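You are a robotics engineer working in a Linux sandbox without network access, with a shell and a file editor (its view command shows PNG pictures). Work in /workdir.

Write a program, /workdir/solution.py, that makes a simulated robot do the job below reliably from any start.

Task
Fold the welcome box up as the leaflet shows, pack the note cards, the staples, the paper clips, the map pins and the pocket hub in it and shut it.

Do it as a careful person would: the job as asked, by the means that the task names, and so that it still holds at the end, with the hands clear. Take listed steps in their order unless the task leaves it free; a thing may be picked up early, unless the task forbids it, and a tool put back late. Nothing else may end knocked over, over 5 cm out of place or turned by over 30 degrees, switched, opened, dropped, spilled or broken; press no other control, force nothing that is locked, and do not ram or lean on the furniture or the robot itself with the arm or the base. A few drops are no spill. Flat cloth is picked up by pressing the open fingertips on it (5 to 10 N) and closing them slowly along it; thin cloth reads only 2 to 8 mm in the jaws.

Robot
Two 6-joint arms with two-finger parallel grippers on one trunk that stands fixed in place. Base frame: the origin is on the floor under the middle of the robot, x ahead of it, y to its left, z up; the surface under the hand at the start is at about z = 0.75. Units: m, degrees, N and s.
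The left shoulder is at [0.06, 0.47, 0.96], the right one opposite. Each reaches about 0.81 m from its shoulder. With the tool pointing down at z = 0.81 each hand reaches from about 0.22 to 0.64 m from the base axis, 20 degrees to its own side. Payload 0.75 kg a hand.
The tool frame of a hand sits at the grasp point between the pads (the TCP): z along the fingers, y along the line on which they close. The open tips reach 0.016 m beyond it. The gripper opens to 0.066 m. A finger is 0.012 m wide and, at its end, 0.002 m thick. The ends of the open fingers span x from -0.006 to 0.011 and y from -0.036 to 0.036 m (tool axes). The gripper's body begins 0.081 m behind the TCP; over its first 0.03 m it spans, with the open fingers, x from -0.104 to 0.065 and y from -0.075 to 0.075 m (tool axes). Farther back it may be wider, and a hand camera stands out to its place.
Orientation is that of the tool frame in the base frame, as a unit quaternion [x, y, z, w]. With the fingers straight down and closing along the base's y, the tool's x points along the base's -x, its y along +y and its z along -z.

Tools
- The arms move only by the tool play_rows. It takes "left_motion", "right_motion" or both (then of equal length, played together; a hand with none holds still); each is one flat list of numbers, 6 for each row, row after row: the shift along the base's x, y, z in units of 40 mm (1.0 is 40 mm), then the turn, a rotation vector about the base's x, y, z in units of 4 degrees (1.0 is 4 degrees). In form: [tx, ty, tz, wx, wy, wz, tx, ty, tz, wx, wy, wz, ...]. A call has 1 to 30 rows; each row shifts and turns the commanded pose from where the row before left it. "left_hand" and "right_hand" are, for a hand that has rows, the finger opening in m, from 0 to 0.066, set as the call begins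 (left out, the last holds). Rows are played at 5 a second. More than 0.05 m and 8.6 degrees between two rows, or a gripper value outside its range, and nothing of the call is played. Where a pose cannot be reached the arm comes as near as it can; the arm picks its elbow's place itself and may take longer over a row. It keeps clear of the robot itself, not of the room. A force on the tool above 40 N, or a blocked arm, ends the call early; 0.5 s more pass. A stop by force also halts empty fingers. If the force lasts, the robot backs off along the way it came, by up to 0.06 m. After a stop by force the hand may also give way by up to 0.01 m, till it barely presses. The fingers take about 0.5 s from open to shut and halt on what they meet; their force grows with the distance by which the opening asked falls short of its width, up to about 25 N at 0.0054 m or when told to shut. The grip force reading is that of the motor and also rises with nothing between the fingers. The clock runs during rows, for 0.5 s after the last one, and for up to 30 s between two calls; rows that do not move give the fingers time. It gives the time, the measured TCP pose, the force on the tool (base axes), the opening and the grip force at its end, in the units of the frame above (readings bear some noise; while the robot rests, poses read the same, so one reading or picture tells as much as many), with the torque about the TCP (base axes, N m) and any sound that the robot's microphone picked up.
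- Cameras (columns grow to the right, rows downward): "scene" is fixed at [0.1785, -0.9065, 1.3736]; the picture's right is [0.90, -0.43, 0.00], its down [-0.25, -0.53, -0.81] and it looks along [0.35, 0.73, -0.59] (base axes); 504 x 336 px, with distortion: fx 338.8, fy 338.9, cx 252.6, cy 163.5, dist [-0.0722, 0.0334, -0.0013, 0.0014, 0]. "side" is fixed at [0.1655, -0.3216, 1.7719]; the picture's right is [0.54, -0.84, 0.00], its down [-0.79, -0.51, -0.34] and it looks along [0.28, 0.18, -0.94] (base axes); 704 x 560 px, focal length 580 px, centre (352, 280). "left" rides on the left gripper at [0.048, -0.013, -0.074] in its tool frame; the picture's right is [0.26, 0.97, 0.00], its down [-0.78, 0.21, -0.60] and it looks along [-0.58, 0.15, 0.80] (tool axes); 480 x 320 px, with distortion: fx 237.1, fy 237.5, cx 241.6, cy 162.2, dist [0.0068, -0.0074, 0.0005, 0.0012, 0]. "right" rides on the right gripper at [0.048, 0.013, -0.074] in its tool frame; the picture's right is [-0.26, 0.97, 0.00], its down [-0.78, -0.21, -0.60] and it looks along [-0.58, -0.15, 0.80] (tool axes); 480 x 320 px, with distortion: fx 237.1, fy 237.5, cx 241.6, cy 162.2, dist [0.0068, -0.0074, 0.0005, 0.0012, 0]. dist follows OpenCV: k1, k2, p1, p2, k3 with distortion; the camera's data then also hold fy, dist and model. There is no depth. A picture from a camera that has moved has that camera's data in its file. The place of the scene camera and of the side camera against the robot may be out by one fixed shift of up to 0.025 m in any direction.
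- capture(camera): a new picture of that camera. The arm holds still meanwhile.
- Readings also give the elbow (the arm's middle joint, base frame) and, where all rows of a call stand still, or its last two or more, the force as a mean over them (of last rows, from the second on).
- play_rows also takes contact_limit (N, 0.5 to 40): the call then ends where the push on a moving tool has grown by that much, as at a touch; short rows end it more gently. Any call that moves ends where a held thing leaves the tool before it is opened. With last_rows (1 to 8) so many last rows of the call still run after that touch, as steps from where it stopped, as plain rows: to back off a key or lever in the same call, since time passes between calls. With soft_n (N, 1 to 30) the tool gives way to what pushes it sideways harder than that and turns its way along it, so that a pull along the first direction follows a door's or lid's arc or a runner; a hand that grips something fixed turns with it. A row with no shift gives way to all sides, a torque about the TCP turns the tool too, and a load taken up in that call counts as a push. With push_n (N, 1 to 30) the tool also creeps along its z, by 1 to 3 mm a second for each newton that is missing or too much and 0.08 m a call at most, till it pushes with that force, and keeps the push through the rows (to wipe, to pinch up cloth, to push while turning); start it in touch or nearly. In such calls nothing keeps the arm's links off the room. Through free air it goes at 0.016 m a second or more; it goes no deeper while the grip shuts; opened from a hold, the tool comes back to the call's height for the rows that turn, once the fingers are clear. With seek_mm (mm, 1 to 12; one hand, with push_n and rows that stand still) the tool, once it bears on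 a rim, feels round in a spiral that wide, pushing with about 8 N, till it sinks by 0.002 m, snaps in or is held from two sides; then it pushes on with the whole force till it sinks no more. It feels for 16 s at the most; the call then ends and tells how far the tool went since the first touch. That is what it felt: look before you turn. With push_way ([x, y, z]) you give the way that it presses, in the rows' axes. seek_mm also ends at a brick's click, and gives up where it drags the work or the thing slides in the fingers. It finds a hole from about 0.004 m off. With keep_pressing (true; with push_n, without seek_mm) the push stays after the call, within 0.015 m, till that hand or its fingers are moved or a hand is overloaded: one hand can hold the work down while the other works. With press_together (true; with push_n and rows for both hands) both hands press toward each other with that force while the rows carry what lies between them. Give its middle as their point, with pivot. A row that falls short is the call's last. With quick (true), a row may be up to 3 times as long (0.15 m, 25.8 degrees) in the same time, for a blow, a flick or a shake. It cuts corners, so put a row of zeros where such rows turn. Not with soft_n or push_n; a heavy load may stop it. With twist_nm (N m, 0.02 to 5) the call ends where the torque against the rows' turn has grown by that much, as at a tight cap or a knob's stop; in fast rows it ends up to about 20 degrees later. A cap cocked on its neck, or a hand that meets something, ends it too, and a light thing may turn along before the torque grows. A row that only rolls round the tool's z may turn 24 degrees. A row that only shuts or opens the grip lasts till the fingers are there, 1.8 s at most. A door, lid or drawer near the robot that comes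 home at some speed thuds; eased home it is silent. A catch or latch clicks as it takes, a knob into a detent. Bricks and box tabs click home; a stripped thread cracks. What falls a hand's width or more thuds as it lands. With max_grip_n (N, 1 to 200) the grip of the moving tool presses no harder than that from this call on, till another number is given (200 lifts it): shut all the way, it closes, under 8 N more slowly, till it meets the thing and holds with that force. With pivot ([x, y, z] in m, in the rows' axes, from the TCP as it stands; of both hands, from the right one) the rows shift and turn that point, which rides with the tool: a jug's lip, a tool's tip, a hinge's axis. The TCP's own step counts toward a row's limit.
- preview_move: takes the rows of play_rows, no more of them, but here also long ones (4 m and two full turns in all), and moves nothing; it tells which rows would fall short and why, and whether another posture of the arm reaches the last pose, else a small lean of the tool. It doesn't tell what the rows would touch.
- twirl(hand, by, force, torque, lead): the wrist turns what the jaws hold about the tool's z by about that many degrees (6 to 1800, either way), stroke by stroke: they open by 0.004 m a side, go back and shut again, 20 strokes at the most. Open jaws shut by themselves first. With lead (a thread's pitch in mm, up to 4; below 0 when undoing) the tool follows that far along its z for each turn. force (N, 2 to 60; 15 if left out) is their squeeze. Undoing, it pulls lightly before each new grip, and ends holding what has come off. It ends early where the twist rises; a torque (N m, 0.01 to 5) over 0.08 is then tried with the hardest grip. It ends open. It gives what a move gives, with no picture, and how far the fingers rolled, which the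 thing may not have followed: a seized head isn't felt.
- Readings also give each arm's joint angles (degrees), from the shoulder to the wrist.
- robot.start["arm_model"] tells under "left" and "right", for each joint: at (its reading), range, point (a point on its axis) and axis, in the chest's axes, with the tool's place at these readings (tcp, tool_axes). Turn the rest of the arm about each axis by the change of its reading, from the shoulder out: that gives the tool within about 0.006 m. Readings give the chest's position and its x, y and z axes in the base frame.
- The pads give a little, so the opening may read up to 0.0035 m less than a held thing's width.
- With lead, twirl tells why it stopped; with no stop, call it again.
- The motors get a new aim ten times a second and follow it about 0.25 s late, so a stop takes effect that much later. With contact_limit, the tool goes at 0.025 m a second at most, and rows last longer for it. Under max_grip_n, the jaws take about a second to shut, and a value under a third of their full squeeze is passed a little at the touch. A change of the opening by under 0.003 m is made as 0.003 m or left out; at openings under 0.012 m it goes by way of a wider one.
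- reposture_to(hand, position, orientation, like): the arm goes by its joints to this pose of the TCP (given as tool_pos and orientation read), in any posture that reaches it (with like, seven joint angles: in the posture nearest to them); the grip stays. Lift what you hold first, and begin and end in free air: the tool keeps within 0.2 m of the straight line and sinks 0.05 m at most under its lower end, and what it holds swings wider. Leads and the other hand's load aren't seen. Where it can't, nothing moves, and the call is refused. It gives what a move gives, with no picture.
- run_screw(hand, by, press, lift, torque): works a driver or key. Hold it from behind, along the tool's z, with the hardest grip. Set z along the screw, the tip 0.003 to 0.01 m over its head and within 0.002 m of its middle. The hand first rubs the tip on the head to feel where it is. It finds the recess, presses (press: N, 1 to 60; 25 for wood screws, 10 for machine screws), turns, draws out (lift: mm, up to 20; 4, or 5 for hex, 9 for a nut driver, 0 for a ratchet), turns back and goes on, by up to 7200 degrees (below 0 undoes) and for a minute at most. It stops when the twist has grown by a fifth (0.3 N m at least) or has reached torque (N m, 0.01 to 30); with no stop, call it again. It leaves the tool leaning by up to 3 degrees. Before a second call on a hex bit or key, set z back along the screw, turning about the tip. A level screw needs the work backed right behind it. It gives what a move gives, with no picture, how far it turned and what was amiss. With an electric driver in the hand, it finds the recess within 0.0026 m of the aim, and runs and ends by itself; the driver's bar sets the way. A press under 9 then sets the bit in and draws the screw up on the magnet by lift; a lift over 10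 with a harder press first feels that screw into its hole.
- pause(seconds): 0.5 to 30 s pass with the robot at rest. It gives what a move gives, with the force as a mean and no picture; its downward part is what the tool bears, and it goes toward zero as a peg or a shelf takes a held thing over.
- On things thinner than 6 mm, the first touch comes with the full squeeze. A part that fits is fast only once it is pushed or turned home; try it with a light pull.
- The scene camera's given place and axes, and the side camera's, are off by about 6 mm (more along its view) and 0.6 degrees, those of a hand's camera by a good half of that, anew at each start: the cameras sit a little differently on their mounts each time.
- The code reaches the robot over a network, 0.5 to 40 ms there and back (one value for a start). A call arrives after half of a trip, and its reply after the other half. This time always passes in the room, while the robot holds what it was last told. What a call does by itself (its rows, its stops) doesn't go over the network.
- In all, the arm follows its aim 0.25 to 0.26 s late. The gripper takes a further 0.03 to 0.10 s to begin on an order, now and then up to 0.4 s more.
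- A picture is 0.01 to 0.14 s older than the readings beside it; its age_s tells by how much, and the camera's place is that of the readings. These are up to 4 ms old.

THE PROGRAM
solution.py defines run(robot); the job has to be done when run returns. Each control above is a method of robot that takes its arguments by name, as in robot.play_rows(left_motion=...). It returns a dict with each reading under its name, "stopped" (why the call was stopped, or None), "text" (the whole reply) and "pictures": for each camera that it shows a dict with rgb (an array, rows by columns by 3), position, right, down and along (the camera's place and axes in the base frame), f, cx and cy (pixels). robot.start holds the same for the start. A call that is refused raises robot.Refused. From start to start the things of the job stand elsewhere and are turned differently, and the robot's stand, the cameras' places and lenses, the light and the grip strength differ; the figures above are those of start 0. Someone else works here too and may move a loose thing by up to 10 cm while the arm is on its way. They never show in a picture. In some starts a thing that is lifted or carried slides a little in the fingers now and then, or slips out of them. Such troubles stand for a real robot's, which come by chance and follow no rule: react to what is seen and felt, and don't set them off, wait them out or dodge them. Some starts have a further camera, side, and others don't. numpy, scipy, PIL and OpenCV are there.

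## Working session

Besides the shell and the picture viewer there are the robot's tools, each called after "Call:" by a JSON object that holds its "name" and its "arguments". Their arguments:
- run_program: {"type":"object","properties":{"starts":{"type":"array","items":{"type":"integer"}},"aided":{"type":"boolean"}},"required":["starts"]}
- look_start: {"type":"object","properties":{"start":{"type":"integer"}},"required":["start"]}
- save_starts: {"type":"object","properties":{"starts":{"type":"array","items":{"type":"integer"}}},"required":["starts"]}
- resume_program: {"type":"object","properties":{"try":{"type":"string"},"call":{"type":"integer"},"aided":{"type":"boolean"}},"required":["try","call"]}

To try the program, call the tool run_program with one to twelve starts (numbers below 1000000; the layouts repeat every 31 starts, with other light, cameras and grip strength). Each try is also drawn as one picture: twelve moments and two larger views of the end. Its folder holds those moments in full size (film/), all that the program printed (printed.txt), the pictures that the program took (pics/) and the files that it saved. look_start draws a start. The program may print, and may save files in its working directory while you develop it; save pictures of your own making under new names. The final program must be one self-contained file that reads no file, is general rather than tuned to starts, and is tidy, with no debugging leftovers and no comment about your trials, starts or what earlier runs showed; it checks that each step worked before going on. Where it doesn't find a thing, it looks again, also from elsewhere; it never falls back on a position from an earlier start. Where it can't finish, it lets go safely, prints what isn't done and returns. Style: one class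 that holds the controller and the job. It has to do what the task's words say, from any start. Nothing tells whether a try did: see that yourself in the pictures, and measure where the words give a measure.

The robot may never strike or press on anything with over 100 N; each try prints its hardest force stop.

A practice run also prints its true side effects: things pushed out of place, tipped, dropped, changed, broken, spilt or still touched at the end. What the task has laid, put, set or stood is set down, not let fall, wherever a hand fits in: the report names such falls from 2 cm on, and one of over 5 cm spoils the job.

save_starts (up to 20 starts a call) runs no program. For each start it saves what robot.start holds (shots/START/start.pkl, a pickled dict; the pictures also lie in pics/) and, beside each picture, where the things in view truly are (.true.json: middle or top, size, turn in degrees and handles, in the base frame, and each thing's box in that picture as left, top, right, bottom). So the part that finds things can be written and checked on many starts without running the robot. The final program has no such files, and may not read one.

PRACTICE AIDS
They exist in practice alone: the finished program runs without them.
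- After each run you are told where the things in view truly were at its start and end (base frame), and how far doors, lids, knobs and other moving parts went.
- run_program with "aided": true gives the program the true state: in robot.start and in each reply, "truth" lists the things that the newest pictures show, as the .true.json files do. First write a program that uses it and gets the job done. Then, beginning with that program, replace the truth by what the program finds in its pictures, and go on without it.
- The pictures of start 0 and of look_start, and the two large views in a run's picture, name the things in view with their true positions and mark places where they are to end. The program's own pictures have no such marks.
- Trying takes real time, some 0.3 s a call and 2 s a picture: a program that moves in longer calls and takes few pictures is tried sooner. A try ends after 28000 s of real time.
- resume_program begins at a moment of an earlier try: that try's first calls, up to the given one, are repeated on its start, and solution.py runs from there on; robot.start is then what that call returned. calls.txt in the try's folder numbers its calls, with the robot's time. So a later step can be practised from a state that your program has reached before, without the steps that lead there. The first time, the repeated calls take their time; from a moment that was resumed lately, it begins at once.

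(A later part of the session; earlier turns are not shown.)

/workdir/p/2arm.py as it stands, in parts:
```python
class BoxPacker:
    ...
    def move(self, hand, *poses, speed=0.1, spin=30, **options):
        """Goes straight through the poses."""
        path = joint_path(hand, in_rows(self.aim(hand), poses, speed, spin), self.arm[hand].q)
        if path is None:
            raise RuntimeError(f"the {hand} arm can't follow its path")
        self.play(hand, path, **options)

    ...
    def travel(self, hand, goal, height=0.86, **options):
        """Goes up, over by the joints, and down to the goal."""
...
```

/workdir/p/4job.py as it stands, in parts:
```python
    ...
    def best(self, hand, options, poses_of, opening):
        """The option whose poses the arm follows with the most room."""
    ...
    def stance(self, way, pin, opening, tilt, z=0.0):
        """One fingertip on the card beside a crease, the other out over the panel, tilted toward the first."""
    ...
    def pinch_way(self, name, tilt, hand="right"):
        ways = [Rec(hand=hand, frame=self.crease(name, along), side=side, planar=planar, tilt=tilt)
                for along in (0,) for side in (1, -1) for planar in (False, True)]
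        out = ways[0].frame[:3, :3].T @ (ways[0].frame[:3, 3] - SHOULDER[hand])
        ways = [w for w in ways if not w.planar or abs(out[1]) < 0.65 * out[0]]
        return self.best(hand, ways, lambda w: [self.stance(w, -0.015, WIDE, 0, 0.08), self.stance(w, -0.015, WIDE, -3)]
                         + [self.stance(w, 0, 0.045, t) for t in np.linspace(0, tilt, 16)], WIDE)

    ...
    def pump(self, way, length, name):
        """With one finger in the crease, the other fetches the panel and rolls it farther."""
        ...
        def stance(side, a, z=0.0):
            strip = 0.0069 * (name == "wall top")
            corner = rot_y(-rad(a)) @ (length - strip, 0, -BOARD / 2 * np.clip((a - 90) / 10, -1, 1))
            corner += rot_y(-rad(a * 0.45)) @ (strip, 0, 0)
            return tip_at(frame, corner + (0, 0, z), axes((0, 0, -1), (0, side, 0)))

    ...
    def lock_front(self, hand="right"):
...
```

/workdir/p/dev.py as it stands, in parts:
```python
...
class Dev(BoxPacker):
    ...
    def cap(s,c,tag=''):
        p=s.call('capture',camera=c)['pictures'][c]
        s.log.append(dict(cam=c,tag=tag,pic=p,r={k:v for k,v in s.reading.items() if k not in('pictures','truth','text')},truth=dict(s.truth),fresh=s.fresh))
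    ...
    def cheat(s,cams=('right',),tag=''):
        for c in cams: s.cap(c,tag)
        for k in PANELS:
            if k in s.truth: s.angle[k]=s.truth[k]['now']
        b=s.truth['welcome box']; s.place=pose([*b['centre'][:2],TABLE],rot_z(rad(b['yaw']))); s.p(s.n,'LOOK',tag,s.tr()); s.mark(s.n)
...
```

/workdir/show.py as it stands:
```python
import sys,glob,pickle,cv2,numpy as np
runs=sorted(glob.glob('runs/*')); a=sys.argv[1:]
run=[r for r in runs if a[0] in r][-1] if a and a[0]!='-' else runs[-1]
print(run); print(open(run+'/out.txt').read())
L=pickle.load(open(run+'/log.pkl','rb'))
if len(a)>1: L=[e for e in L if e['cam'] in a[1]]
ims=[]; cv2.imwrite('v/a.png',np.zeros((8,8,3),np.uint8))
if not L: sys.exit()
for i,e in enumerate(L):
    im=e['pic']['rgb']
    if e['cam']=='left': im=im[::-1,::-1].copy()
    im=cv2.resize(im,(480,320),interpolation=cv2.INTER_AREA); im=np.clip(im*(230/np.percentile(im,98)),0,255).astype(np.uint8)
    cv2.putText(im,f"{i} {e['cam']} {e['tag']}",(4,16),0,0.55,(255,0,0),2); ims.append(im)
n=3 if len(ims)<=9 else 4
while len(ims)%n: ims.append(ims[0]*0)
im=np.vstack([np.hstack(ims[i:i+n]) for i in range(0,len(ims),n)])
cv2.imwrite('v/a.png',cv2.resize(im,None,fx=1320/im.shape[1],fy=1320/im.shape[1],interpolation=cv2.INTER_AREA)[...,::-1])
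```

View /workdir/v/a.png

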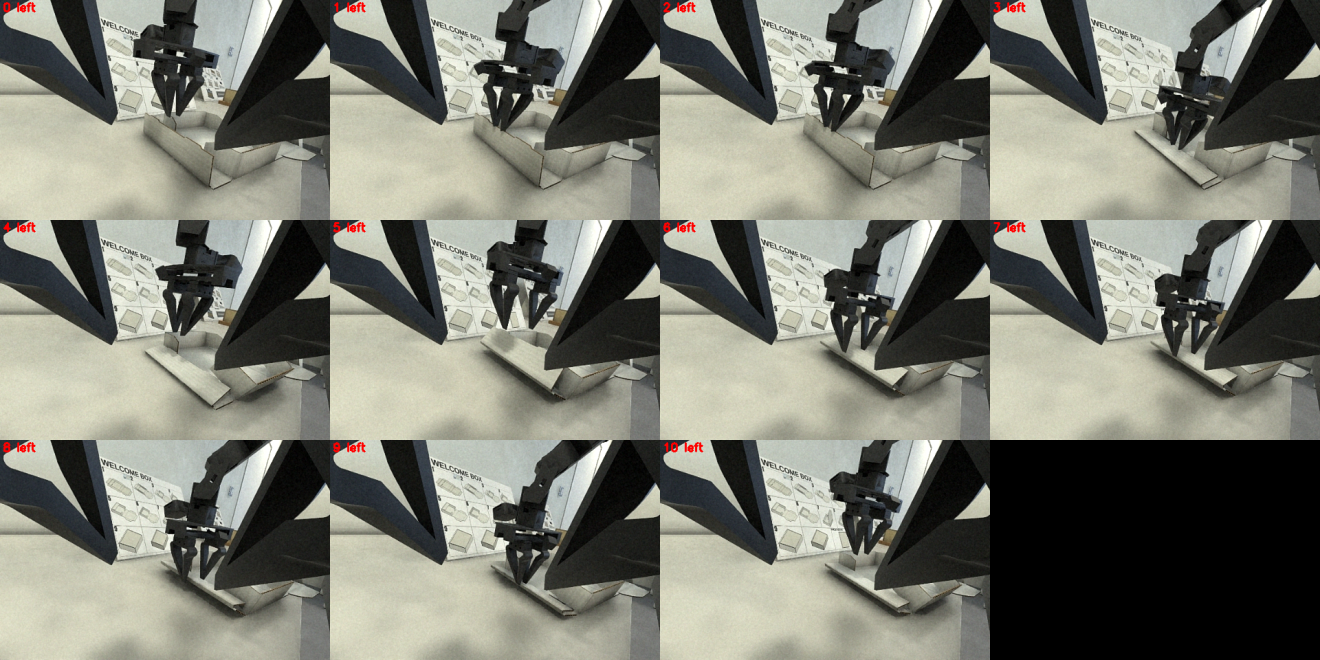

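```bash
cd /workdir && cat runs/032_start29/out.txt; ls runs; ls runs/032_start29 runs/032_start29/film; cat src/flat.py src/kin.py; cat t1.py t2.py
```

```text
inner wall 1 False
264 closed e -2 0 -2 F -1 -5 -3 op 2.0 18 box 0.374 -0.32 168  fw=0 wt=33 iw=45
265 forked e -2 0 -2 F -3 -3 -2 op 1.7 33 box 0.374 -0.32 168 
267 bent e -3 -1 1 F 0 0 5 op 1.7 33 box 0.375 -0.325 168  rfe=78 wt=52 iw=94
268 back e -1 1 -2 F 3 3 2 op 1.7 34 box 0.372 -0.322 168  wt=31 iw=56
272 LOOK  box 0.372 -0.322 168 
275 touch e -2 -1 -1 F -1 -1 1 op 19.7 0 box 0.372 -0.322 168 
277 pressed e -2 -1 -2 F -2 -3 9 op 19.7 0 box 0.372 -0.322 168  wt=26 iw=62
278 roll e -2 2 -4 F 0 0 9 op 19.7 0 box 0.372 -0.322 168  wt=32 iw=88
280 rolled e -1 -1 -2 F 0 -2 5 op 20.1 0 box 0.371 -0.323 168  rfe=82 wt=52 iw=130 lfe=84
281 rolled 180 e -1 -1 -3 F -1 -1 4 op 20.1 0 box 0.371 -0.323 168  rfe=78
284 LOOK  box 0.37 -0.325 168  rfe=76 rs=61 wt=44 iw=119 ls=83
288 closed [-4.14   -2.3026  1.6896] e -2 -1 0 F 0 -2 14 op 58.8 9 box 0.37 -0.324 168 
291 tilted [ 1.0632 -2.0866  2.8838] e -2 0 -3 F -3 -3 10 op 36.7 0 box 0.37 -0.326 168  rfe=78 rs=72 fw=7 wt=38 iw=100
293 back e -1 -2 0 F 1 0 13 op 65.3 0 box 0.369 -0.327 168  fw=5 wt=31 iw=78
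295 closed [ 0.0098 -1.4568  1.4889] e -1 -2 0 F 1 -3 10 op 52.0 9 box 0.369 -0.327 168  wt=32
298 tilted [-2.0317 -1.9226  2.6453] e -2 0 1 F 1 3 21 op 51.0 10 box 0.369 -0.327 168  rfe=109 rs=74 fw=56 wt=41 iw=70
300 back e -2 0 0 F 1 2 15 op 64.9 0 box 0.369 -0.327 168  rfe=78 fw=28 wt=30
303 LOOK  box 0.369 -0.327 168 
306 lock 185 e -2 -1 -4 F -3 -4 0 op 52.0 0 box 0.363 -0.355 168  rfe=89 rs=76 wt=36 iw=98 lfe=89
308 lock 205 e -2 -1 -2 F 0 -2 3 op 52.0 0 box 0.363 -0.356 168  rfe=92 fw=27 wt=39 iw=108 lfe=92
310 lock 228 e -1 -1 -3 F 0 -1 4 op 52.0 0 box 0.362 -0.356 168  wt=44 iw=121
313 closed e -1 -9 3 F 2 -2 12 op 17.3 20 box 0.362 -0.362 168  rfe=78 fw=15 wt=51 iw=132 lfe=84
316 squeezed e -1 -9 3 F 2 0 11 op 16.7 33 box 0.361 -0.362 168 
317 open e -1 -8 1 F 2 1 4 op 29.6 0 box 0.359 -0.37 168 tilt1 fw=8 wt=46 iw=129
320 LOOK  box 0.359 -0.372 169  rfe=85 rs=62 fw=18 wt=44 iw=122 lfe=88
real 145 calls 320
003_start20
004_start20
005_start20
005_start29
006_start29
007_start20
007_start45
007_start8
008_start29
009_start29
010_start29
011_start29
012_start29
013_start29
014_start29
015_start29
016_start29
017_start29
018_start29
019_start29
020_start29
021_start29
022_start29
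023_start29
024_start29
025_start29
026_start29
027_start29
028_start29
029_start29
030_start29
031_start29
032_start29
runs/032_start29:
calls.txt
film
film.png
log.pkl
out.txt
pics
printed.txt
solution.py
states.pkl

runs/032_start29/film:
00_471s.png
01_499s.png
02_499s.png
03_526s.png
04_554s.png
05_585s.png
06_585s.png
07_617s.png
08_653s.png
09_687s.png
10_687s.png
11_699s.png
from scipy.optimize import least_squares
TH=0.0028
HALF=[[(0,-0.1835),(0.039,-0.1835)],[(0.041,-0.1868),(0.072,-0.1868)],[(0.074,-0.1835),(0.0954,-0.1835),(0.0987,-0.141)],
 [(0.1045,-0.1395),(0.1374,-0.1395),(0.1475,-0.1187),(0.1475,-0.08)],[(0.149,-0.078),(0.149,0.078)],[(0.1475,0.08),(0.1475,0.113),(0.137,0.132),(0.112,0.132)],
 [(0.1087,0.139),(0.121,0.1494),(0.131,0.1643),(0.137,0.1785),(0.137,0.259),(0.098,0.274)],[(0.0918,0.2835),(0.08,0.321),(0,0.321)]]
DARK=[((0.039,-0.0765),(0.073,-0.0765),0.0047),((0.1034,-0.131),(0.1034,-0.081),0.0023),((0.1027,0.079),(0.1027,0.129),0.0036)]
CREASE=[((0.1015,-0.075),(0.1015,0.075)),((0,0.0816),(0.097,0.0816)),((0,0.1291),(0.093,0.1291)),((0,0.2823),(0.088,0.2823)),((0.0968,0.14),(0.0968,0.27)),((0.107,0.0782),(0.145,0.0782)),((0.107,-0.0782),(0.145,-0.0782)),((0,-0.0816),(0.034,-0.0816))]
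def flat_segments(step=0.015):
    S=[]
    def add(a,b,kind,w,idx):
        a=np.array(a);b=np.array(b);n=max(1,int(round(np.linalg.norm(b-a)/step)))
        t=unit(b-a); nrm=np.array([t[1],-t[0]])
        for sg in (1,-1):
            m=np.array([sg,1])
            for i in range(n):
                S.append((*((a+(b-a)*i/n)*m),*((a+(b-a)*(i+1)/n)*m),*(nrm*m),kind,w,idx))
    k=0
    for ch in HALF:
        for a,b in zip(ch,ch[1:]): add(a,b,0,0,k); k+=1
    for a,b,w in DARK: add(a,b,1,w,k); k+=1
    for a,b in CREASE: add(a,b,2,0.005,k); k+=1
    return np.array(S)
SEG=flat_segments()
def sample(img,uv):
    sh=uv.shape[:-1]; uv=uv.reshape(sh[0],-1,2).astype(np.float32)
    return cv2.remap(img,uv[...,0],uv[...,1],cv2.INTER_LINEAR,borderValue=np.nan).reshape(sh)
from scipy.ndimage import gaussian_filter1d as g1
def logimg(c,hand=True):
    g=c.rgb.astype(np.float32).mean(2); L=np.log(g+8)
    if hand:
        gb=cv2.GaussianBlur(g,(0,0),1.2)
        dark=(gb<0.3*np.percentile(gb,85)).astype(np.uint8)
        dark=cv2.morphologyEx(dark,cv2.MORPH_OPEN,np.ones((9,9),np.uint8))
        L[cv2.dilate(dark,np.ones((7,7),np.uint8))>0]=np.nan
    return L
def responses(c,L,T,B,rng):
    z=np.full((len(SEG),1),TH)
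    A=app(B,np.c_[SEG[:,0:2],z]);E=app(B,np.c_[SEG[:,2:4],z]);M=(A+E)/2
    N=np.c_[SEG[:,4:6],0*z]@B[:3,:3].T
    view=T[:3,3]-M; view/=np.linalg.norm(view,axis=1)[:,None]
    face=(view*N).sum(1)
    dz=np.where(SEG[:,6]==0,np.where(face>0,-TH*0.5,0),np.where(SEG[:,6]==1,0,0))
    for X in (A,E,M): X[:,2]+=dz
    a=c.proj(A,T);e=c.proj(E,T);m=c.proj(M,T)
    t=e-a;n=np.c_[t[:,1],-t[:,0]];n/=np.linalg.norm(n,axis=1)[:,None]+1e-9
    sc=((c.proj(M+N*0.001,T)-m)*n).sum(1); n*=np.sign(sc)[:,None]; sc=np.abs(sc)*1000
    o=np.arange(-rng-6,rng+6.01,0.5); s=np.linspace(-0.45,0.45,9)
    uv=m[:,None,None]+o[None,:,None,None]*n[:,None,None]+s[None,None,:,None]*t[:,None,None]
    p=sample(L,uv).mean(2)
    R=np.zeros_like(p)
    k=SEG[:,6]
    R[k==0]=-g1(p[k==0],1.6,axis=1,order=1,truncate=3)*8
    R[k==1]=g1(p[k==1],3,axis=1,order=2,truncate=3.5)*25
    R[k==2]=g1(p[k==2]-np.nanmean(L),4,axis=1,order=2,truncate=3)*60
    R[k==1]=g1(p[k==1]-np.nanmean(L),3,axis=1,order=2,truncate=3.5)*25
    R=R[:,12:-12]; o=o[12:-12]
    ok=np.isfinite(R[:,len(o)//2])&(app(inv(T),M)[:,2]>0.03)
    return M,m,n,o,np.nan_to_num(R),ok,face
def peaks(R,o,sig):
    pk=(R[:,1:-1]>R[:,:-2])&(R[:,1:-1]>=R[:,2:])&(R[:,:-2]!=0)&(R[:,2:]!=0)
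    W=R[:,1:-1]*pk*np.exp(-0.5*(o[1:-1]/sig)**2)
    i=W.argmax(1)+1; j=np.arange(len(R)); a,b,c=R[j,i-1],R[j,i],R[j,i+1]
    return o[i]+0.25*(a-c)/np.minimum(a-2*b+c,-1e-9),np.where(W.max(1)>0,b,0)
def nudge(T,x): return pose(T[:3,3]+x[:3],rotm(x[3:])@T[:3,:3])
def fit_cam(c,B,T0=None,hand=True,search=True):
    L=logimg(c,hand); T0=c.T if T0 is None else T0; T=T0
    if search:
        M,m,n,o,R,ok,_=responses(c,L,T,B,45)
        R=g1(np.clip(R,0,0.15),2,axis=1); best=-1
        g=np.arange(-32,32.1,1.5); D=np.stack(np.meshgrid(g,g),-1).reshape(-1,2); mc=m-[240,110]
        for ro in rad(np.arange(-7,7.1,1)):
          for sc in (-0.04,-0.02,0,0.02,0.04):
            off=D@n.T+((np.c_[-mc[:,1],mc[:,0]]*ro+mc*sc)*n).sum(1)
            v=R[np.arange(len(R)),np.clip(np.round((off-o[0])*2).astype(int),0,len(o)-1)].sum(1)
            if v.max()>best: best=v.max(); bo=off[v.argmax()]
        f=lambda x: np.r_[(((c.proj(M,nudge(T0,x))-m)*n).sum(1)-bo)[ok]/3,x[:3]/0.01,x[3:]/0.1]
        x=least_squares(f,np.zeros(6)).x; T=nudge(T0,x)
    else: x=np.zeros(6)
    for rng in (7,5,3,2.5):
        M,m,n,o,R,ok,face=responses(c,L,T,B,rng)
        d,st=peaks(R,o,rng*0.7); ok&=st>0.03
        w=np.minimum(st/0.1,1)*np.where(SEG[:,6]==2,0.7,1)*np.where((SEG[:,6]==0)&(face>0.1),0.4,1)
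        for it in range(3):
            e=((c.proj(M,nudge(T0,x))-m)*n).sum(1)-d
            ww=w/np.sqrt(1+(e/(rng*0.25))**2)
            f=lambda x: np.r_[((((c.proj(M,nudge(T0,x))-m)*n).sum(1)-d)*ww)[ok]/0.5,x[:3]/0.015,x[3:]/0.1]
            x=least_squares(f,x,method='lm').x
        T=nudge(T0,x)
    e=((c.proj(M,T)-m)*n).sum(1)-d; ok&=np.abs(e)<1.5
    return T,dict(P=app(inv(B),M)[ok],uv=(m+n*d[:,None])[ok],n=n[ok],w=w[ok],e=e[ok],seg=SEG[ok],face=face[ok])
def draw(c,T,B,z=1):
    im=cv2.resize(c.rgb,None,fx=z,fy=z,interpolation=cv2.INTER_CUBIC).copy()
    for s in SEG:
        P=app(B,[[s[0],s[1],TH],[s[2],s[3],TH]])
        if app(inv(T),P)[:,2].min()<0.03: continue
        p=(((c.proj(P,T)+0.5)*z-0.5)*16).astype(int)
        cv2.line(im,tuple(map(int,p[0])),tuple(map(int,(p[0]+p[1])//2)),(255,0,0),1,cv2.LINE_AA,4)
    return im
import numpy as np, cv2, time, pickle
from scipy.spatial.transform import Rotation as Rot
np.set_printoptions(precision=4,suppress=True,linewidth=200)
rad=np.radians; deg=np.degrees
SHOULDER={'left':np.array([0.06,0.47,0.96]),'right':np.array([0.06,-0.47,0.96])}
SIGN={'left':np.array([-1,1,1,-1,1,-1.]),'right':np.ones(6)}
QLO=rad([-175,-104,2,-175,-105,-175]); QHI=rad([175,70,178,175,126,175])
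def Rx(a): c,s=np.cos(a),np.sin(a); return np.array([[1,0,0],[0,c,-s],[0,s,c]])
def Ry(a): c,s=np.cos(a),np.sin(a); return np.array([[c,0,s],[0,1,0],[-s,0,c]])
def Rz(a): c,s=np.cos(a),np.sin(a); return np.array([[c,-s,0],[s,c,0],[0,0,1]])
def pose(p,R=np.eye(3)):
    T=np.eye(4); T[:3,:3]=R; T[:3,3]=p; return T
def inv(T): return pose(-T[:3,:3].T@T[:3,3],T[:3,:3].T)
def unit(v): v=np.asarray(v,float); return v/np.linalg.norm(v)
def app(T,p): return np.asarray(p,float)@T[:3,:3].T+T[:3,3]
def frame(z,y):
    z=unit(z); y=np.asarray(y,float); y=unit(y-z*(y@z)); return np.c_[np.cross(y,z),y,z]
def links(h,q):
    T=pose(SHOULDER[h],Rz(q[0])); out=[T]
    for p,R in (([0,0,0],Ry(q[1])),([0.05955,0,0.3],Ry(q[2])),([0,0,0.2],Rz(q[3])),([0,0,0.1],Ry(q[4])),([0,0,0.1998],Rz(q[5]))):
        T=T@pose(p,R); out.append(T)
    return out
def fk(h,q): return links(h,q)[-1]
def ik(h,T,near=None):
    w=T[:3,3]-0.1998*T[:3,2]-SHOULDER[h]
    q1=np.arctan2(w[1],w[0]); r=np.hypot(w[0],w[1]); d=np.linalg.norm(w)
    a=np.hypot(0.05955,0.3); b=0.3; off=np.arctan2(0.05955,0.3)
    c=(d*d-a*a-b*b)/(2*a*b)
    if abs(c)>1: return None
    e=np.arccos(c)
    q2=np.arctan2(r,w[2])-np.arctan2(b*np.sin(e),a+b*np.cos(e))-off; q3=e+off
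    M=(Rz(q1)@Ry(q2+q3)).T@T[:3,:3]
    q5=np.arccos(np.clip(M[2,2],-1,1)); q4=np.arctan2(M[1,2],M[0,2]); q6=np.arctan2(M[2,1],-M[2,0])
    q=np.array([q1,q2,q3,q4,q5,q6])
    if near is not None:
        alt=q+[0,0,0,np.pi,-2*q5,np.pi]
        c=[near+(x-near+np.pi)%(2*np.pi)-np.pi for x in (q,alt)]
        q=min(c,key=lambda x:np.abs(x-near).sum())
    return q
def margin(q): return -99 if q is None else deg(min((q-QLO).min(),(QHI-q).min()))
def rotvec(R): return Rot.from_matrix(R).as_rotvec()
def rotm(v): return Rot.from_rotvec(v).as_matrix()
def between(A,B,s): return pose(A[:3,3]+(B[:3,3]-A[:3,3])*s,rotm(rotvec(B[:3,:3]@A[:3,:3].T)*s)@A[:3,:3])
class Cam:
    def __init__(s,p):
        s.rgb=p['rgb']; s.K=np.array([[p['f'],0,p['cx']],[0,p.get('fy',p['f']),p['cy']],[0,0,1.]])
        s.dist=np.array(p.get('dist',np.zeros(5)),float)
        R=Rot.from_matrix(np.c_[p['right'],p['down'],p['along']]).as_matrix()
        s.T=pose(p['position'],R)
    def proj(s,P,T=None):
        c=app(inv(s.T if T is None else T),P); z=np.maximum(c[...,2],1e-3)
        x=c[...,0]/z; y=c[...,1]/z; r2=np.minimum(x*x+y*y,2.0); k1,k2,p1,p2,k3=s.dist
        g=1+r2*(k1+r2*(k2+r2*k3))
        u=x*g+2*p1*x*y+p2*(r2+2*x*x); v=y*g+p1*(r2+2*y*y)+2*p2*x*y
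        return np.stack([u*s.K[0,0]+s.K[0,2],v*s.K[1,1]+s.K[1,2]],-1)
exec(open('src/kin.py').read()); exec(open('src/flat.py').read())
PIV={'right side':(0.1015,0),'left side':(-0.1015,0),'front wall':(0,-0.0816),'back wall':(0,0.0816),'inner wall':(0,-0.1364),'lid flap':(0,0.2823),'lid':(0,0.1291),'wall top':(0,-0.1295)}
def truebox(tr):
    a=[(0,0)];b=[tr['welcome box']['centre'][:2]]
    for k,v in PIV.items():
        if k in tr: a.append(v);b.append(tr[k]['pivot'][:2])
    a=np.array(a)@[1,1j];b=np.array(b)@[1,1j]
    yaw=np.angle(((b-b.mean())*np.conj(a-a.mean())).sum()); c=b.mean()-a.mean()*np.exp(1j*yaw)
    return pose([c.real,c.imag,0.75],Rz(yaw))
import sys
for run in sys.argv[1:]:
    L=pickle.load(open(f'runs/{run}/log.pkl','rb')); B=truebox(L[-1]['truth']); ims=[];out=[]
    for e in L:
        if e['tag']!='blank': continue
        c=Cam(e['pic']); T,o=fit_cam(c,B); h=e['cam']
        M=pose(e['r'][h+'_tool_pos'],Rot.from_quat(e['r'][h+'_orientation']).as_matrix())
        q=rad(np.array(e['r'][h+'_joint angles'])[[0,1,3,4,5,6]])*SIGN[h]
        tip=app(T@inv(c.T)@M,[0,0,0.016])-app(M,[0,0,0.016])
        if len(out)%4==0: print(h,len(o['e']),o['e'].std().round(2),'dcam',((T[:3,3]-c.T[:3,3])*1000).round(1),'rot(tool)',deg(M[:3,:3].T@rotvec(T[:3,:3]@c.T[:3,:3].T)).round(1),'tip',(tip*1000).round(1),deg(q).round(0))
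        ims.append(draw(c,T,B)); out.append(dict(h=h,q=q,M=M,T=T,C=c.T,o=o,r=e['r'],pic={k:v for k,v in e['pic'].items()},B=B))
    pickle.dump(out,open(f'v/cal_{run}.pkl','wb'))
ims=ims[::4][:12]
cv2.imwrite('v/a.png',np.vstack([np.hstack(ims[i:i+4]) for i in (0,4,8)])[...,::-1])
exec(open('src/kin.py').read()); exec(open('src/flat.py').read())
import sys
AX=[2,1,1,2,1,2]
MASS=[(1,0.79,[0.02,0,0.22]),(2,0.32,[0,0,0.105]),(3,0.41,[0,0.0,0.05]),(4,0.12,[0,0,0.047]),(5,0.6,[-0.012,0,-0.11])]
def torques(h,q):
    L=links(h,q); t=np.zeros(6)
    for i,m,c in MASS:
        p=app(L[i],c)
        for j in range(i+1): t[j]+=np.cross(p-L[j][:3,3],[0,0,-9.81*m])@L[j][:3,AX[j]]
    return t
for run in ['005_start20','005_start29']:
  D=pickle.load(open(f'v/cal_{run}.pkl','rb'))
  for h in ['right','left']:
    E=[e for e in D if e['h']==h and len(e['o']['e'])>25]
    for e in E: e['c']=Cam(e['pic']); e['tau']=torques(h,e['q']); e['X']=inv(fk(h,e['q']))@e['C']; e['P']=app(e['B'],e['o']['P'])
    print(run,h,'fk-vs-read',np.mean([inv(fk(h,e['q']))@e['M'] for e in E],0)[:3,3]*1000,np.std([inv(fk(h,e['q']))@e['M'] for e in E],0)[:3,3]*1000)
    for name,use in [('off',[0]),('off+sag',[0,1]),('off+play',[0,2]),('off+sag+play',[0,1,2]),('all+scale',[0,1,2,3])]:
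        def res(x,split=False):
            out=[]
            P=np.zeros((4,6)); P[use]=x[6:].reshape(-1,6)
            for e in E:
                q=e['q']+P[0]+P[1]*e['tau']/[1,3,2,.5,.5,.1]+P[2]*np.tanh(e['tau']/[1,.1,.1,.03,.03,.01])+P[3]*e['q']
                T=fk(h,q)@e['X']@pose(x[:3],rotm(x[3:6])); o=e['o']
                out.append(((e['c'].proj(e['P'],T)-o['uv'])*o['n']).sum(1)*o['w'])
            if split: return out
            return np.r_[np.concatenate(out),x[:3]/0.003,x[3:6]/0.006,x[6:]/0.03]
        r=least_squares(res,np.zeros(6+6*len(use)),method='lm')
        print(' ',name,'rms',np.concatenate(res(r.x,1)).std().round(2),'cam',(r.x[:3]*1000).round(1),deg(r.x[3:6]).round(2),*deg(r.x[6:]).round(2).reshape(-1,6))
    print(np.array([x.std() for x in res(r.x,1)]).round(1))
```

```bash
cd /workdir && cat > p/x.py <<'E'
STATE=('032_start29',272)
def job(d):
    way=d.pinch_way('front wall',52); L=.052
    d.travel('right',d.stance(way,-0.004,0.064,0,0.07),0.85,opening=0.064)
    for i in range(3):
        d.angle['front wall']=d.truth['front wall']['now']; way.tilt=min(52,95-d.angle['front wall']); d.pump(way,L,'front wall'); d.cap('left')
    d.move('right',d.stance(way,-0.02,0.064,0,0.04),d.stance(way,-0.028,0.064,0,0.1),force=(0,0,0),speed=0.05); d.cheat(('left','right'))
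    d.lock_front(); d.cheat(('left','right'))
E
./mk
```

```text
(no output)
```

Call:
{"name": "resume_program", "arguments": {"try": "032_start29", "call": 272, "aided": true}}

```text
start 29: the program ran to its end; ended at 679 s after 35 calls; force stops 1, the hardest at 43 N; side effects: kit box inner is still touched; picture: runs/033_start29/film.png
truly, at the start (base frame, m): welcome box middle [0.407, -0.18, 0.751], turned 160.0 degrees; note cards middle [0.367, 0.118, 0.763], turned 119.0 degrees; welcome box inside top [0.406, -0.181, 0.753], turned 160.0 degrees; staples middle [0.456, 0.13, 0.762], turned -156.0 degrees; paper clips middle [0.426, 0.189, 0.764], turned -151.0 degrees; map pins middle [0.545, 0.169, 0.764], turned -158.0 degrees; pocket hub middle [0.514, 0.229, 0.762], turned -152.0 degrees; welcome box right front ear middle [0.326, -0.036, 0.751], turned to -0.0 degrees (shut 90.0, open 0.0); welcome box right side middle [0.289, -0.137, 0.751], turned to 0.0 degrees (shut 90.0, open 0.0); welcome box right back ear middle [0.253, -0.235, 0.751], turned to 0.0 degrees (shut 90.0, open 0.0); welcome box front wall middle [0.443, -0.08, 0.751], turned to -0.0 degrees (shut 90.0, open 0.0); goods tray middle [0.455, 0.161, 0.754], turned 116.0 degrees; welcome box wall top middle [0.452, -0.055, 0.751], turned to -0.0 degrees (shut 90.0, open 0.0); welcome box inner wall middle [0.462, -0.029, 0.751], turned to -0.0 degrees (shut 90.0, open 0.0); welcome box back wall middle [0.37, -0.279, 0.751], turned to -0.0 degrees (shut 90.0, open 0.0); welcome box right lid wing middle [0.226, -0.337, 0.751], turned to 0.0 degrees (shut 90.0, open 0.0)
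truly, at the end (base frame, m): welcome box middle [0.368, -0.324, 0.751], turned 168.0 degrees; note cards middle [0.367, 0.118, 0.763], turned 119.0 degrees; welcome box inside top [0.368, -0.325, 0.753], turned 168.0 degrees; staples middle [0.456, 0.13, 0.762], turned -156.0 degrees; paper clips middle [0.426, 0.189, 0.764], turned -151.0 degrees; map pins middle [0.545, 0.169, 0.764], turned -158.0 degrees; pocket hub middle [0.514, 0.229, 0.762], turned -152.0 degrees; welcome box inner wall middle [0.384, -0.246, 0.808], turned to 66.4 degrees (shut 90.0, open 0.0); welcome box wall top middle [0.389, -0.224, 0.798], turned to 33.6 degrees (shut 90.0, open 0.0); welcome box front wall middle [0.387, -0.233, 0.773], turned to 64.0 degrees (shut 90.0, open 0.0); welcome box left front ear middle [0.463, -0.268, 0.783], turned to 98.2 degrees (shut 90.0, open 0.0); welcome box right front ear middle [0.304, -0.234, 0.783], turned to 96.8 degrees (shut 90.0, open 0.0); welcome box left side middle [0.475, -0.346, 0.774], turned to 71.4 degrees (shut 90.0, open 0.0); welcome box right side middle [0.262, -0.302, 0.775], turned to 72.2 degrees (shut 90.0, open 0.0); welcome box left back ear middle [0.434, -0.423, 0.783], turned to 77.8 degrees (shut 90.0, open 0.0); welcome box right back ear middle [0.269, -0.389, 0.782], turned to 78.1 degrees (shut 90.0, open 0.0)
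truly, parts that move: welcome box right front ear turns from 90 (shut) to 0 (open) degrees: -0 at the start, -0 to 152.2 on the way, 96.8 at the end; welcome box right side turns from 90 (shut) to 0 (open) degrees: 0 at the start, 0 to 88.2 on the way, 72.2 at the end; welcome box right back ear turns from 90 (shut) to 0 (open) degrees: 0 at the start, 0 to 78.2 on the way, 78.1 at the end; welcome box front wall turns from 90 (shut) to 0 (open) degrees: -0 at the start, -0 to 105.9 on the way, 64 at the end; welcome box wall top turns from 90 (shut) to 0 (open) degrees: -0 at the start, -0 to 51.9 on the way, 33.6 at the end; welcome box inner wall turns from 90 (shut) to 0 (open) degrees: -0 at the start, -0 to 94.3 on the way, 66.4 at the end; welcome box back wall turns from 90 (shut) to 0 (open) degrees: -0 at the start, -0 to -0 on the way, 0 at the end; welcome box right lid wing turns from 90 (shut) to 0 (open) degrees: 0 at the start, 0 to 0 on the way, 0 at the end
```

```bash
cd /workdir && python3 show.py - left
```

```text
runs/033_start29
276 closed [-2.9206 -2.5026  1.7919] e -2 -3 1 F -2 -3 15 op 57.8 8 box 0.372 -0.322 168  wt=33 iw=59
279 tilted [-0.9248 -2.9722  3.5808] e -2 -1 2 F 0 -2 19 op 49.6 9 box 0.372 -0.324 168  rfe=81 rs=83 fw=49 wt=52 ls=85 lfe=82
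281 back e -3 -1 1 F 0 0 14 op 63.2 0 box 0.371 -0.324 167  rfe=78 fw=23 wt=31 iw=55
284 closed [ 0.5855 -2.6267  1.8132] e -2 -3 1 F -2 -5 10 op 46.2 9 box 0.371 -0.323 167 
287 tilted [-1.2704 -3.117   3.1577] e -3 0 1 F 0 1 19 op 43.9 9 box 0.371 -0.323 167  rfe=86 rs=81 fw=76 wt=40 ls=83 lfe=87
289 back e -3 -1 0 F 0 -1 15 op 63.2 0 box 0.371 -0.323 167  rfe=78 fw=42 wt=30 lfe=84
292 closed [ 1.3935 -3.0904  1.5855] e -3 3 0 F -1 0 15 op 24.1 4 box 0.371 -0.32 168  rfe=81 fw=56 wt=28 iw=52
293 STOP stopped in row 9 (right hand): the held thing left the tool; the commanded pose is now the measured one
293 NOTE stopped in row 9 (right hand) : the held thing left the tool; the commanded pose is now the measured one
296 tilted [-3.1192 -0.367   2.4847] e 0 0 2 F 1 1 9 op 24.8 9 box 0.37 -0.323 169  rfe=152 rs=67 fw=106 wt=31 iw=45 ls=67 lfe=152
298 back e 0 2 0 F 2 2 2 op 63.6 0 box 0.368 -0.324 168  rfe=90 rs=71 fw=59 ls=70 lfe=90
302 LOOK  box 0.368 -0.324 168 
305 lock 185 e -4 -8 16 F 3 1 21 op 52.0 1 box 0.368 -0.324 168  rfe=93 fw=62 wt=35 iw=65 lfe=94
307 STOP stopped in row 4 (right hand): the force on the tool passed its limit at 43 N (the readings are from after the stop); the commanded pose is now the measured one
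307 NOTE stopped in row 4 (right hand) : the force on the tool passed its limit at 43 N (the readings are from after the stop); the commanded pose is now the measured one
ght'))
    ~~~~~~~~~~~~^^
  File "solution.py", line 571, in lock_front
    self.move(hand, stance(side, a, 0.052), speed=0.015, force=(0, 0, -4 - (a - 185) / 10))
    ~~~~~~~~~^^^^^^^^^^^^^^^^^^^^^^^^^^^^^^^^^^^^^^^^^^^^^^^^^^^^^^^^^^^^^^^^^^^^^^^^^^^^^^
  File "solution.py", line 317, in move
    self.play(hand, path, **options)
    ~~~~~~~~~^^^^^^^^^^^^^^^^^^^^^^^
  File "solution.py", line 310, in play
    raise RuntimeError(f"the {hand} arm stopped: {reply['stopped'] or 'a row fell short'}")
RuntimeError: the right arm stopped: stopped in row 4 (right hand): the force on the tool passed its limit at 43 N (the readings are from after the stop); the commanded pose is now the measured one

real 98 calls 307
```

View /workdir/v/a.png

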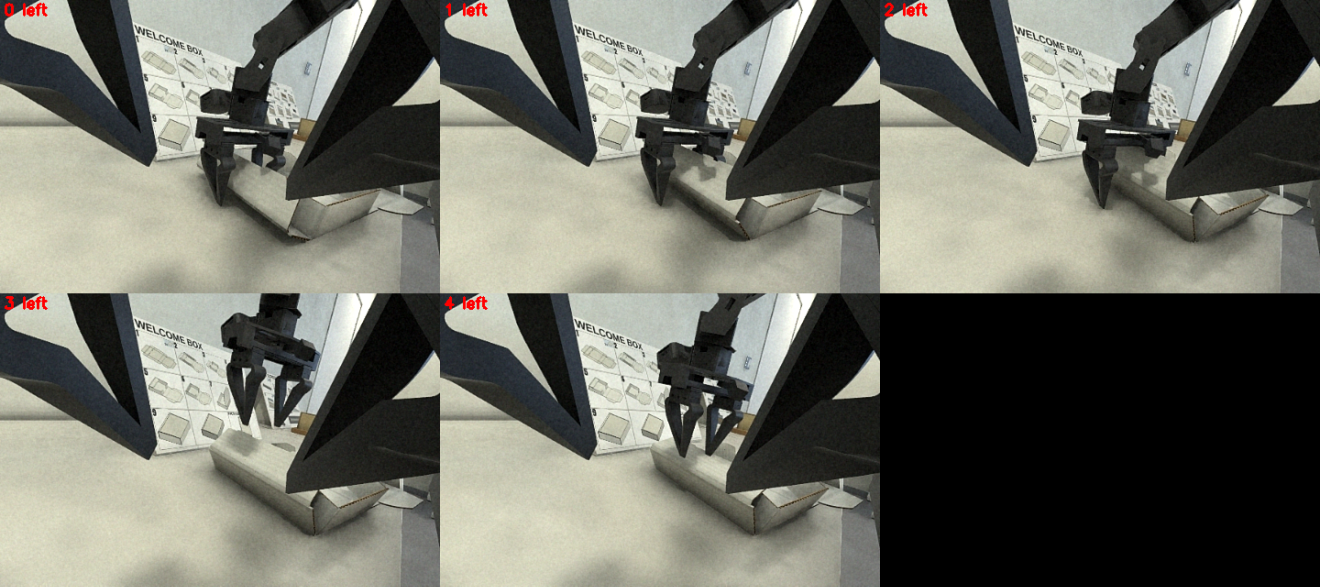

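View /workdir/runs/033_start29/film.png

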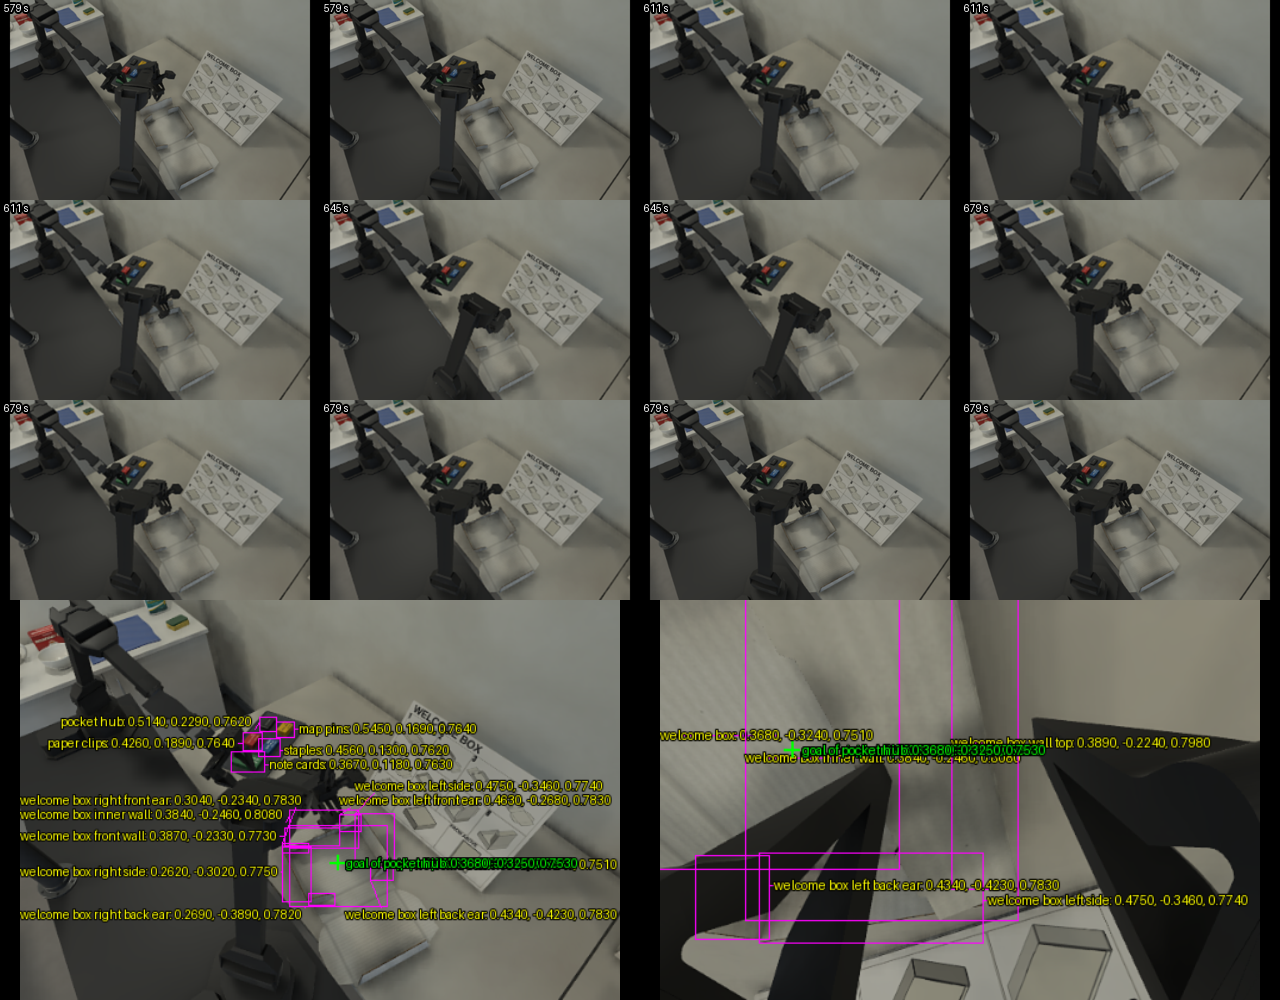

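```bash
cd /workdir
cat > t6.py <<'E'
import numpy as np
rad,deg=np.radians,np.degrees
def finger(tip,out,z,wo):
    s=np.array([-out[1],out[0]]); w=5.5+.33*z
    c=[tip+out*.1*z+s*w,tip+out*(1.7+.45*z)+s*w*wo,tip+out*(1.7+.45*z)-s*w*wo,tip+out*.1*z-s*w]
    return np.concatenate([np.linspace(c[i],c[(i+1)%4],30) for i in range(4)])
def ear(A,psi,rho,L,wo,lift=4):
    o=np.array([np.cos(rad(psi)),np.sin(rad(psi))]); best=(-99,0,0); ca=99; cs=99
    for z in (33,37,41,44.6):
        l=np.interp(z,(34.5,44.6),(L,L-20))
        P=finger(A+o*(rho-z*.087),o,z-rho*.087,wo); r=np.hypot(*P.T); a=(deg(np.arctan2(P[:,1],P[:,0]))+90)%360-90+deg(1.4/r)
        cs=min(cs,np.where(P[:,0]<0,abs(P[:,1]),r).min())
        if (r<l).any():
            i=np.argmax(np.where(r<l,a,-999))
            if a[i]>best[0]: best=(a[i],r[i],z)
    e=np.array([np.cos(rad(best[0])),np.sin(rad(best[0]))])
    P=finger(A-o*34.5*.087,-o,34.5,wo); t=np.clip(P@e,0,L); ca=np.hypot(*(P-t[:,None]*e).T).min()
    return np.round([*best,ca,cs]).astype(int)
for L,A in ((61.3,np.array([46.,59])),(53.8,np.array([40.,59]))):
  print(L)
  for psi,rho in [(268,66),(266,60),(262,54),(256,48),(250,42),(240,40),(230,40),(220,40),(210,40),(205,40),(205,46),(205,52),(205,58),(205,62),(205,66),(200,66),(210,66)]:
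    print(psi,rho,ear(A,psi,rho,L,1),ear(A,psi,rho,L,.4))
E
python3 t6.py
```

```text
61.3
268 66 [-6 59 33 69 26] [-6 59 33 69 26]
266 60 [ 4 23 45 60 23] [ 4 23 45 60 23]
262 54 [26 22 45 37 19] [26 22 45 37 22]
256 48 [50 23 45 20 12] [50 23 45 20 21]
250 42 [65 29 45 17 14] [65 29 45 17 20]
240 40 [90 20 45 37 18] [77 35 45 25 18]
230 40 [103  29  45  53  18] [84 41 45 34 18]
220 40 [106  39  45  60  17] [97 29 45 50 19]
210 40 [104  48  41  61  16] [102  38  45  58  24]
205 40 [103  48  41  61  18] [102  41  45  60  27]
205 46 [111  40  45  69  16] [111  41  45  69  24]
205 52 [125  15  45  75  13] [121  27  45  74  21]
205 58 [144  17  45  75  11] [133  28  45  75  18]
205 62 [154  19  45  75  10] [140  29  45  75  16]
205 66 [162  22  45  75   8] [146  30  45  75  14]
200 66 [153  28  45  73  14] [141  37  45  73  19]
210 66 [176  15  45  77   2] [153  24  45  77  10]
53.8
268 66 [-6 53 33 68 20] [-6 53 33 68 20]
266 60 [ 6 17 45 59 17] [ 6 17 45 59 17]
262 54 [35 16 45 34 13] [35 16 45 34 16]
256 48 [63 20 45 21  6] [63 20 45 21 16]
250 42 [86 11 45 28 11] [76 27 45 23 15]
240 40 [107  20  45  50  15] [86 33 45 32 15]
230 40 [114  30  45  59  15] [99 21 45 46 15]
220 40 [112  40  41  60  12] [108  30  45  57  17]
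210 40 [109  49  37  61  14] [109  33  45  60  24]
205 40 [109  34  45  62  18] [109  34  45  62  26]
205 46 [122  18  45  70  16] [120  29  45  69  23]
205 52 [140  19  45  70  13] [131  30  45  70  20]
205 58 [153  22  45  70  11] [141  32  45  70  18]
205 62 [160  24  45  70  10] [147  33  45  70  16]
205 66 [166  27  45  70   8] [151  34  45  70  14]
200 66 [158  33  45  69  14] [144  41  41  69  19]
210 66 [177  21  45  72   2] [159  29  45  72  10]
```

```bash
cd /workdir && head -c 1500 runs/030_start29/out.txt; echo; tail -n 22 runs/030_start29/solution.py; tail -n 8 runs/027_start29/out.txt
```

```text
169 LOOK  box 0.399 -0.3 178  rfe=-13 rs=87 rbe=-13 ls=87
172 left back ear e 0 2 -3 F -1 -1 1 op 1.7 32 box 0.399 -0.3 178  ls=87 lbe=-10 lf=103
173 90 e 0 1 -2 F 2 1 -1 op 1.7 33 box 0.419 -0.283 166  rfe=-13 rs=87 rbe=-13 ls=87 lbe=78 lfe=-10
175 turned e 1 0 -3 F 2 2 5 op 2.0 33 box 0.419 -0.282 165  rfe=-13 rs=87 ls=87 lbe=139 lfe=-10
179 LOOK  box 0.421 -0.283 166  rfe=-13 rs=87 rbe=-13 ls=87 lbe=78 lfe=-10
182 right back ear e -1 1 -2 F 0 0 6 op 1.7 33 box 0.422 -0.283 166  rfe=-13 rs=87 rbe=-13 lbe=78 lf=103
183 90 e -1 1 -2 F 2 2 1 op 1.7 33 box 0.407 -0.262 177  rfe=-13 rs=88 rbe=78 ls=87 lbe=78
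185 turned e -1 0 -2 F -2 -1 5 op 2.0 34 box 0.406 -0.261 178  rfe=-13 rs=89 rbe=140 lbe=78
189 LOOK  box 0.406 -0.26 178  rfe=-13 rs=88 rbe=78 lbe=78
192 right front ear e 0 0 -3 F 0 1 2 op 1.7 33 box 0.407 -0.26 178  rfe=-13 rs=88 rbe=78 ls=87 lfe=-10
193 90 e 0 0 -2 F -2 -3 -2 op 1.7 33 box 0.375 -0.288 159  rfe=70 rs=88 rbe=78 ls=87 lfe=-10
195 turned e -1 0 -3 F -3 -3 4 op 2.0 34 box 0.374 -0.289 159  rfe=133 rs=89 rbe=78 ls=87 lfe=-10
199 LOOK  box 0.374 -0.289 159  rfe=71 rs=88 rbe=78 ls=87 lfe=-10
202 left front ear e -2 1 -2 F 0 0 3 op 1.7 33 box 0.375 -0.289 159  rfe=71 ls=86 lbe=78 lfe=-10
203 90 e 0 -1 -2 F -3 -5 -2 op 1.7 33 box 0.382 -0.308 168  rfe=71 rs=88 ls=87 lbe=78 lfe=80
205 turned e 1 0 -2 F 3 1 4 op 1.7 33 box 0.381 -0.309 169  rfe=71 rs=88 ls=88 lbe=78 lfe=142
209 LOOK  box 0.382 -0.31 168  rfe=71 rs=88 ls=87 lbe=78 lfe=80
212 LOOK  box 0.382 -0.31 16
        l=unit(np.array(tgt)-pc); y=unit(np.cross([0,0,1],l)); R=axes(l,y)@rot_y(rad(24))
        s.travel(h,pose(np.array(pc)-R@[0.048,0,-0.074],R),0.95,opening=WIDE)
    def begin(s,n):
        for h in SHOULDER: s.arm[h].offset=rad(CAL[n][h]); s.sync(h)
        s.cheat(('side',))
def run(robot):
    t0=time.time(); d=Dev(robot,STATE)
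    try: job(d)
    except Exception: d.p(traceback.format_exc()[-700:])
    d.p('real',round(time.time()-t0),'calls',d.n)
    pickle.dump(d.log,open('log.pkl','wb')); pickle.dump(d.states,open('states.pkl','wb')); open('out.txt','w').write('\n'.join(d.out)+'\n')
STATE=('027_start29','left side')
def job(d):
    d.shift_box('right side',0,pose((0.40,-0.30,TABLE),rot_z(rad(178)))); d.cheat()
    for name in ('left back ear','right back ear','right front ear','left front ear'):
        d.turn_ear(name,152); d.cheat(('right',))
    d.watch('left',np.array([0.25,0.04,0.9]),np.array([0.40,-0.2,0.77])); d.cheat(('left',)); d.mark('ears')
    name='inner wall'; L=.0471
    way=d.pinch_way('wall top',40); L=.054; d.p(name,way.side,way.planar)
    ok=d.break_crease(way,L); d.cap('left'); d.p(ok)
    for i in range(3): d.angle['wall top']=d.truth[name]['now']+d.truth['wall top']['now']; d.pump(way,L,'wall top')
    d.angle['wall top']=d.truth[name]['now']+d.truth['wall top']['now']; d.fork(way,L,'wall top',12); d.cheat(('left','right')); d.mark('top')
154 touch e -2 1 1 F -1 0 3 op 19.7 0 box 0.412 -0.217 161  rfe=-13 ls=77
156 pressed e -2 1 1 F -4 -1 10 op 19.7 0 box 0.412 -0.217 161  rfe=-13 rs=88 ls=85
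157 roll e -2 1 2 F 0 -1 13 op 20.1 0 box 0.412 -0.217 161  rfe=-13 rs=88 ls=104
159 rolled e -5 0 7 F -1 1 18 op 20.1 2 box 0.414 -0.217 161  rfe=-13 rs=88 ls=140 lbe=-5 lfe=-5
160 rolled 150 e -1 0 3 F 2 1 12 op 20.1 1 box 0.414 -0.217 161  rfe=-13 rs=88 ls=147 lbe=-25 lfe=-24
162 LOOK  box 0.413 -0.217 161  rfe=-13 rs=88 ls=87 lbe=-10 lfe=-10
MARK left side 162 t 342.8
real 353 calls 162
```

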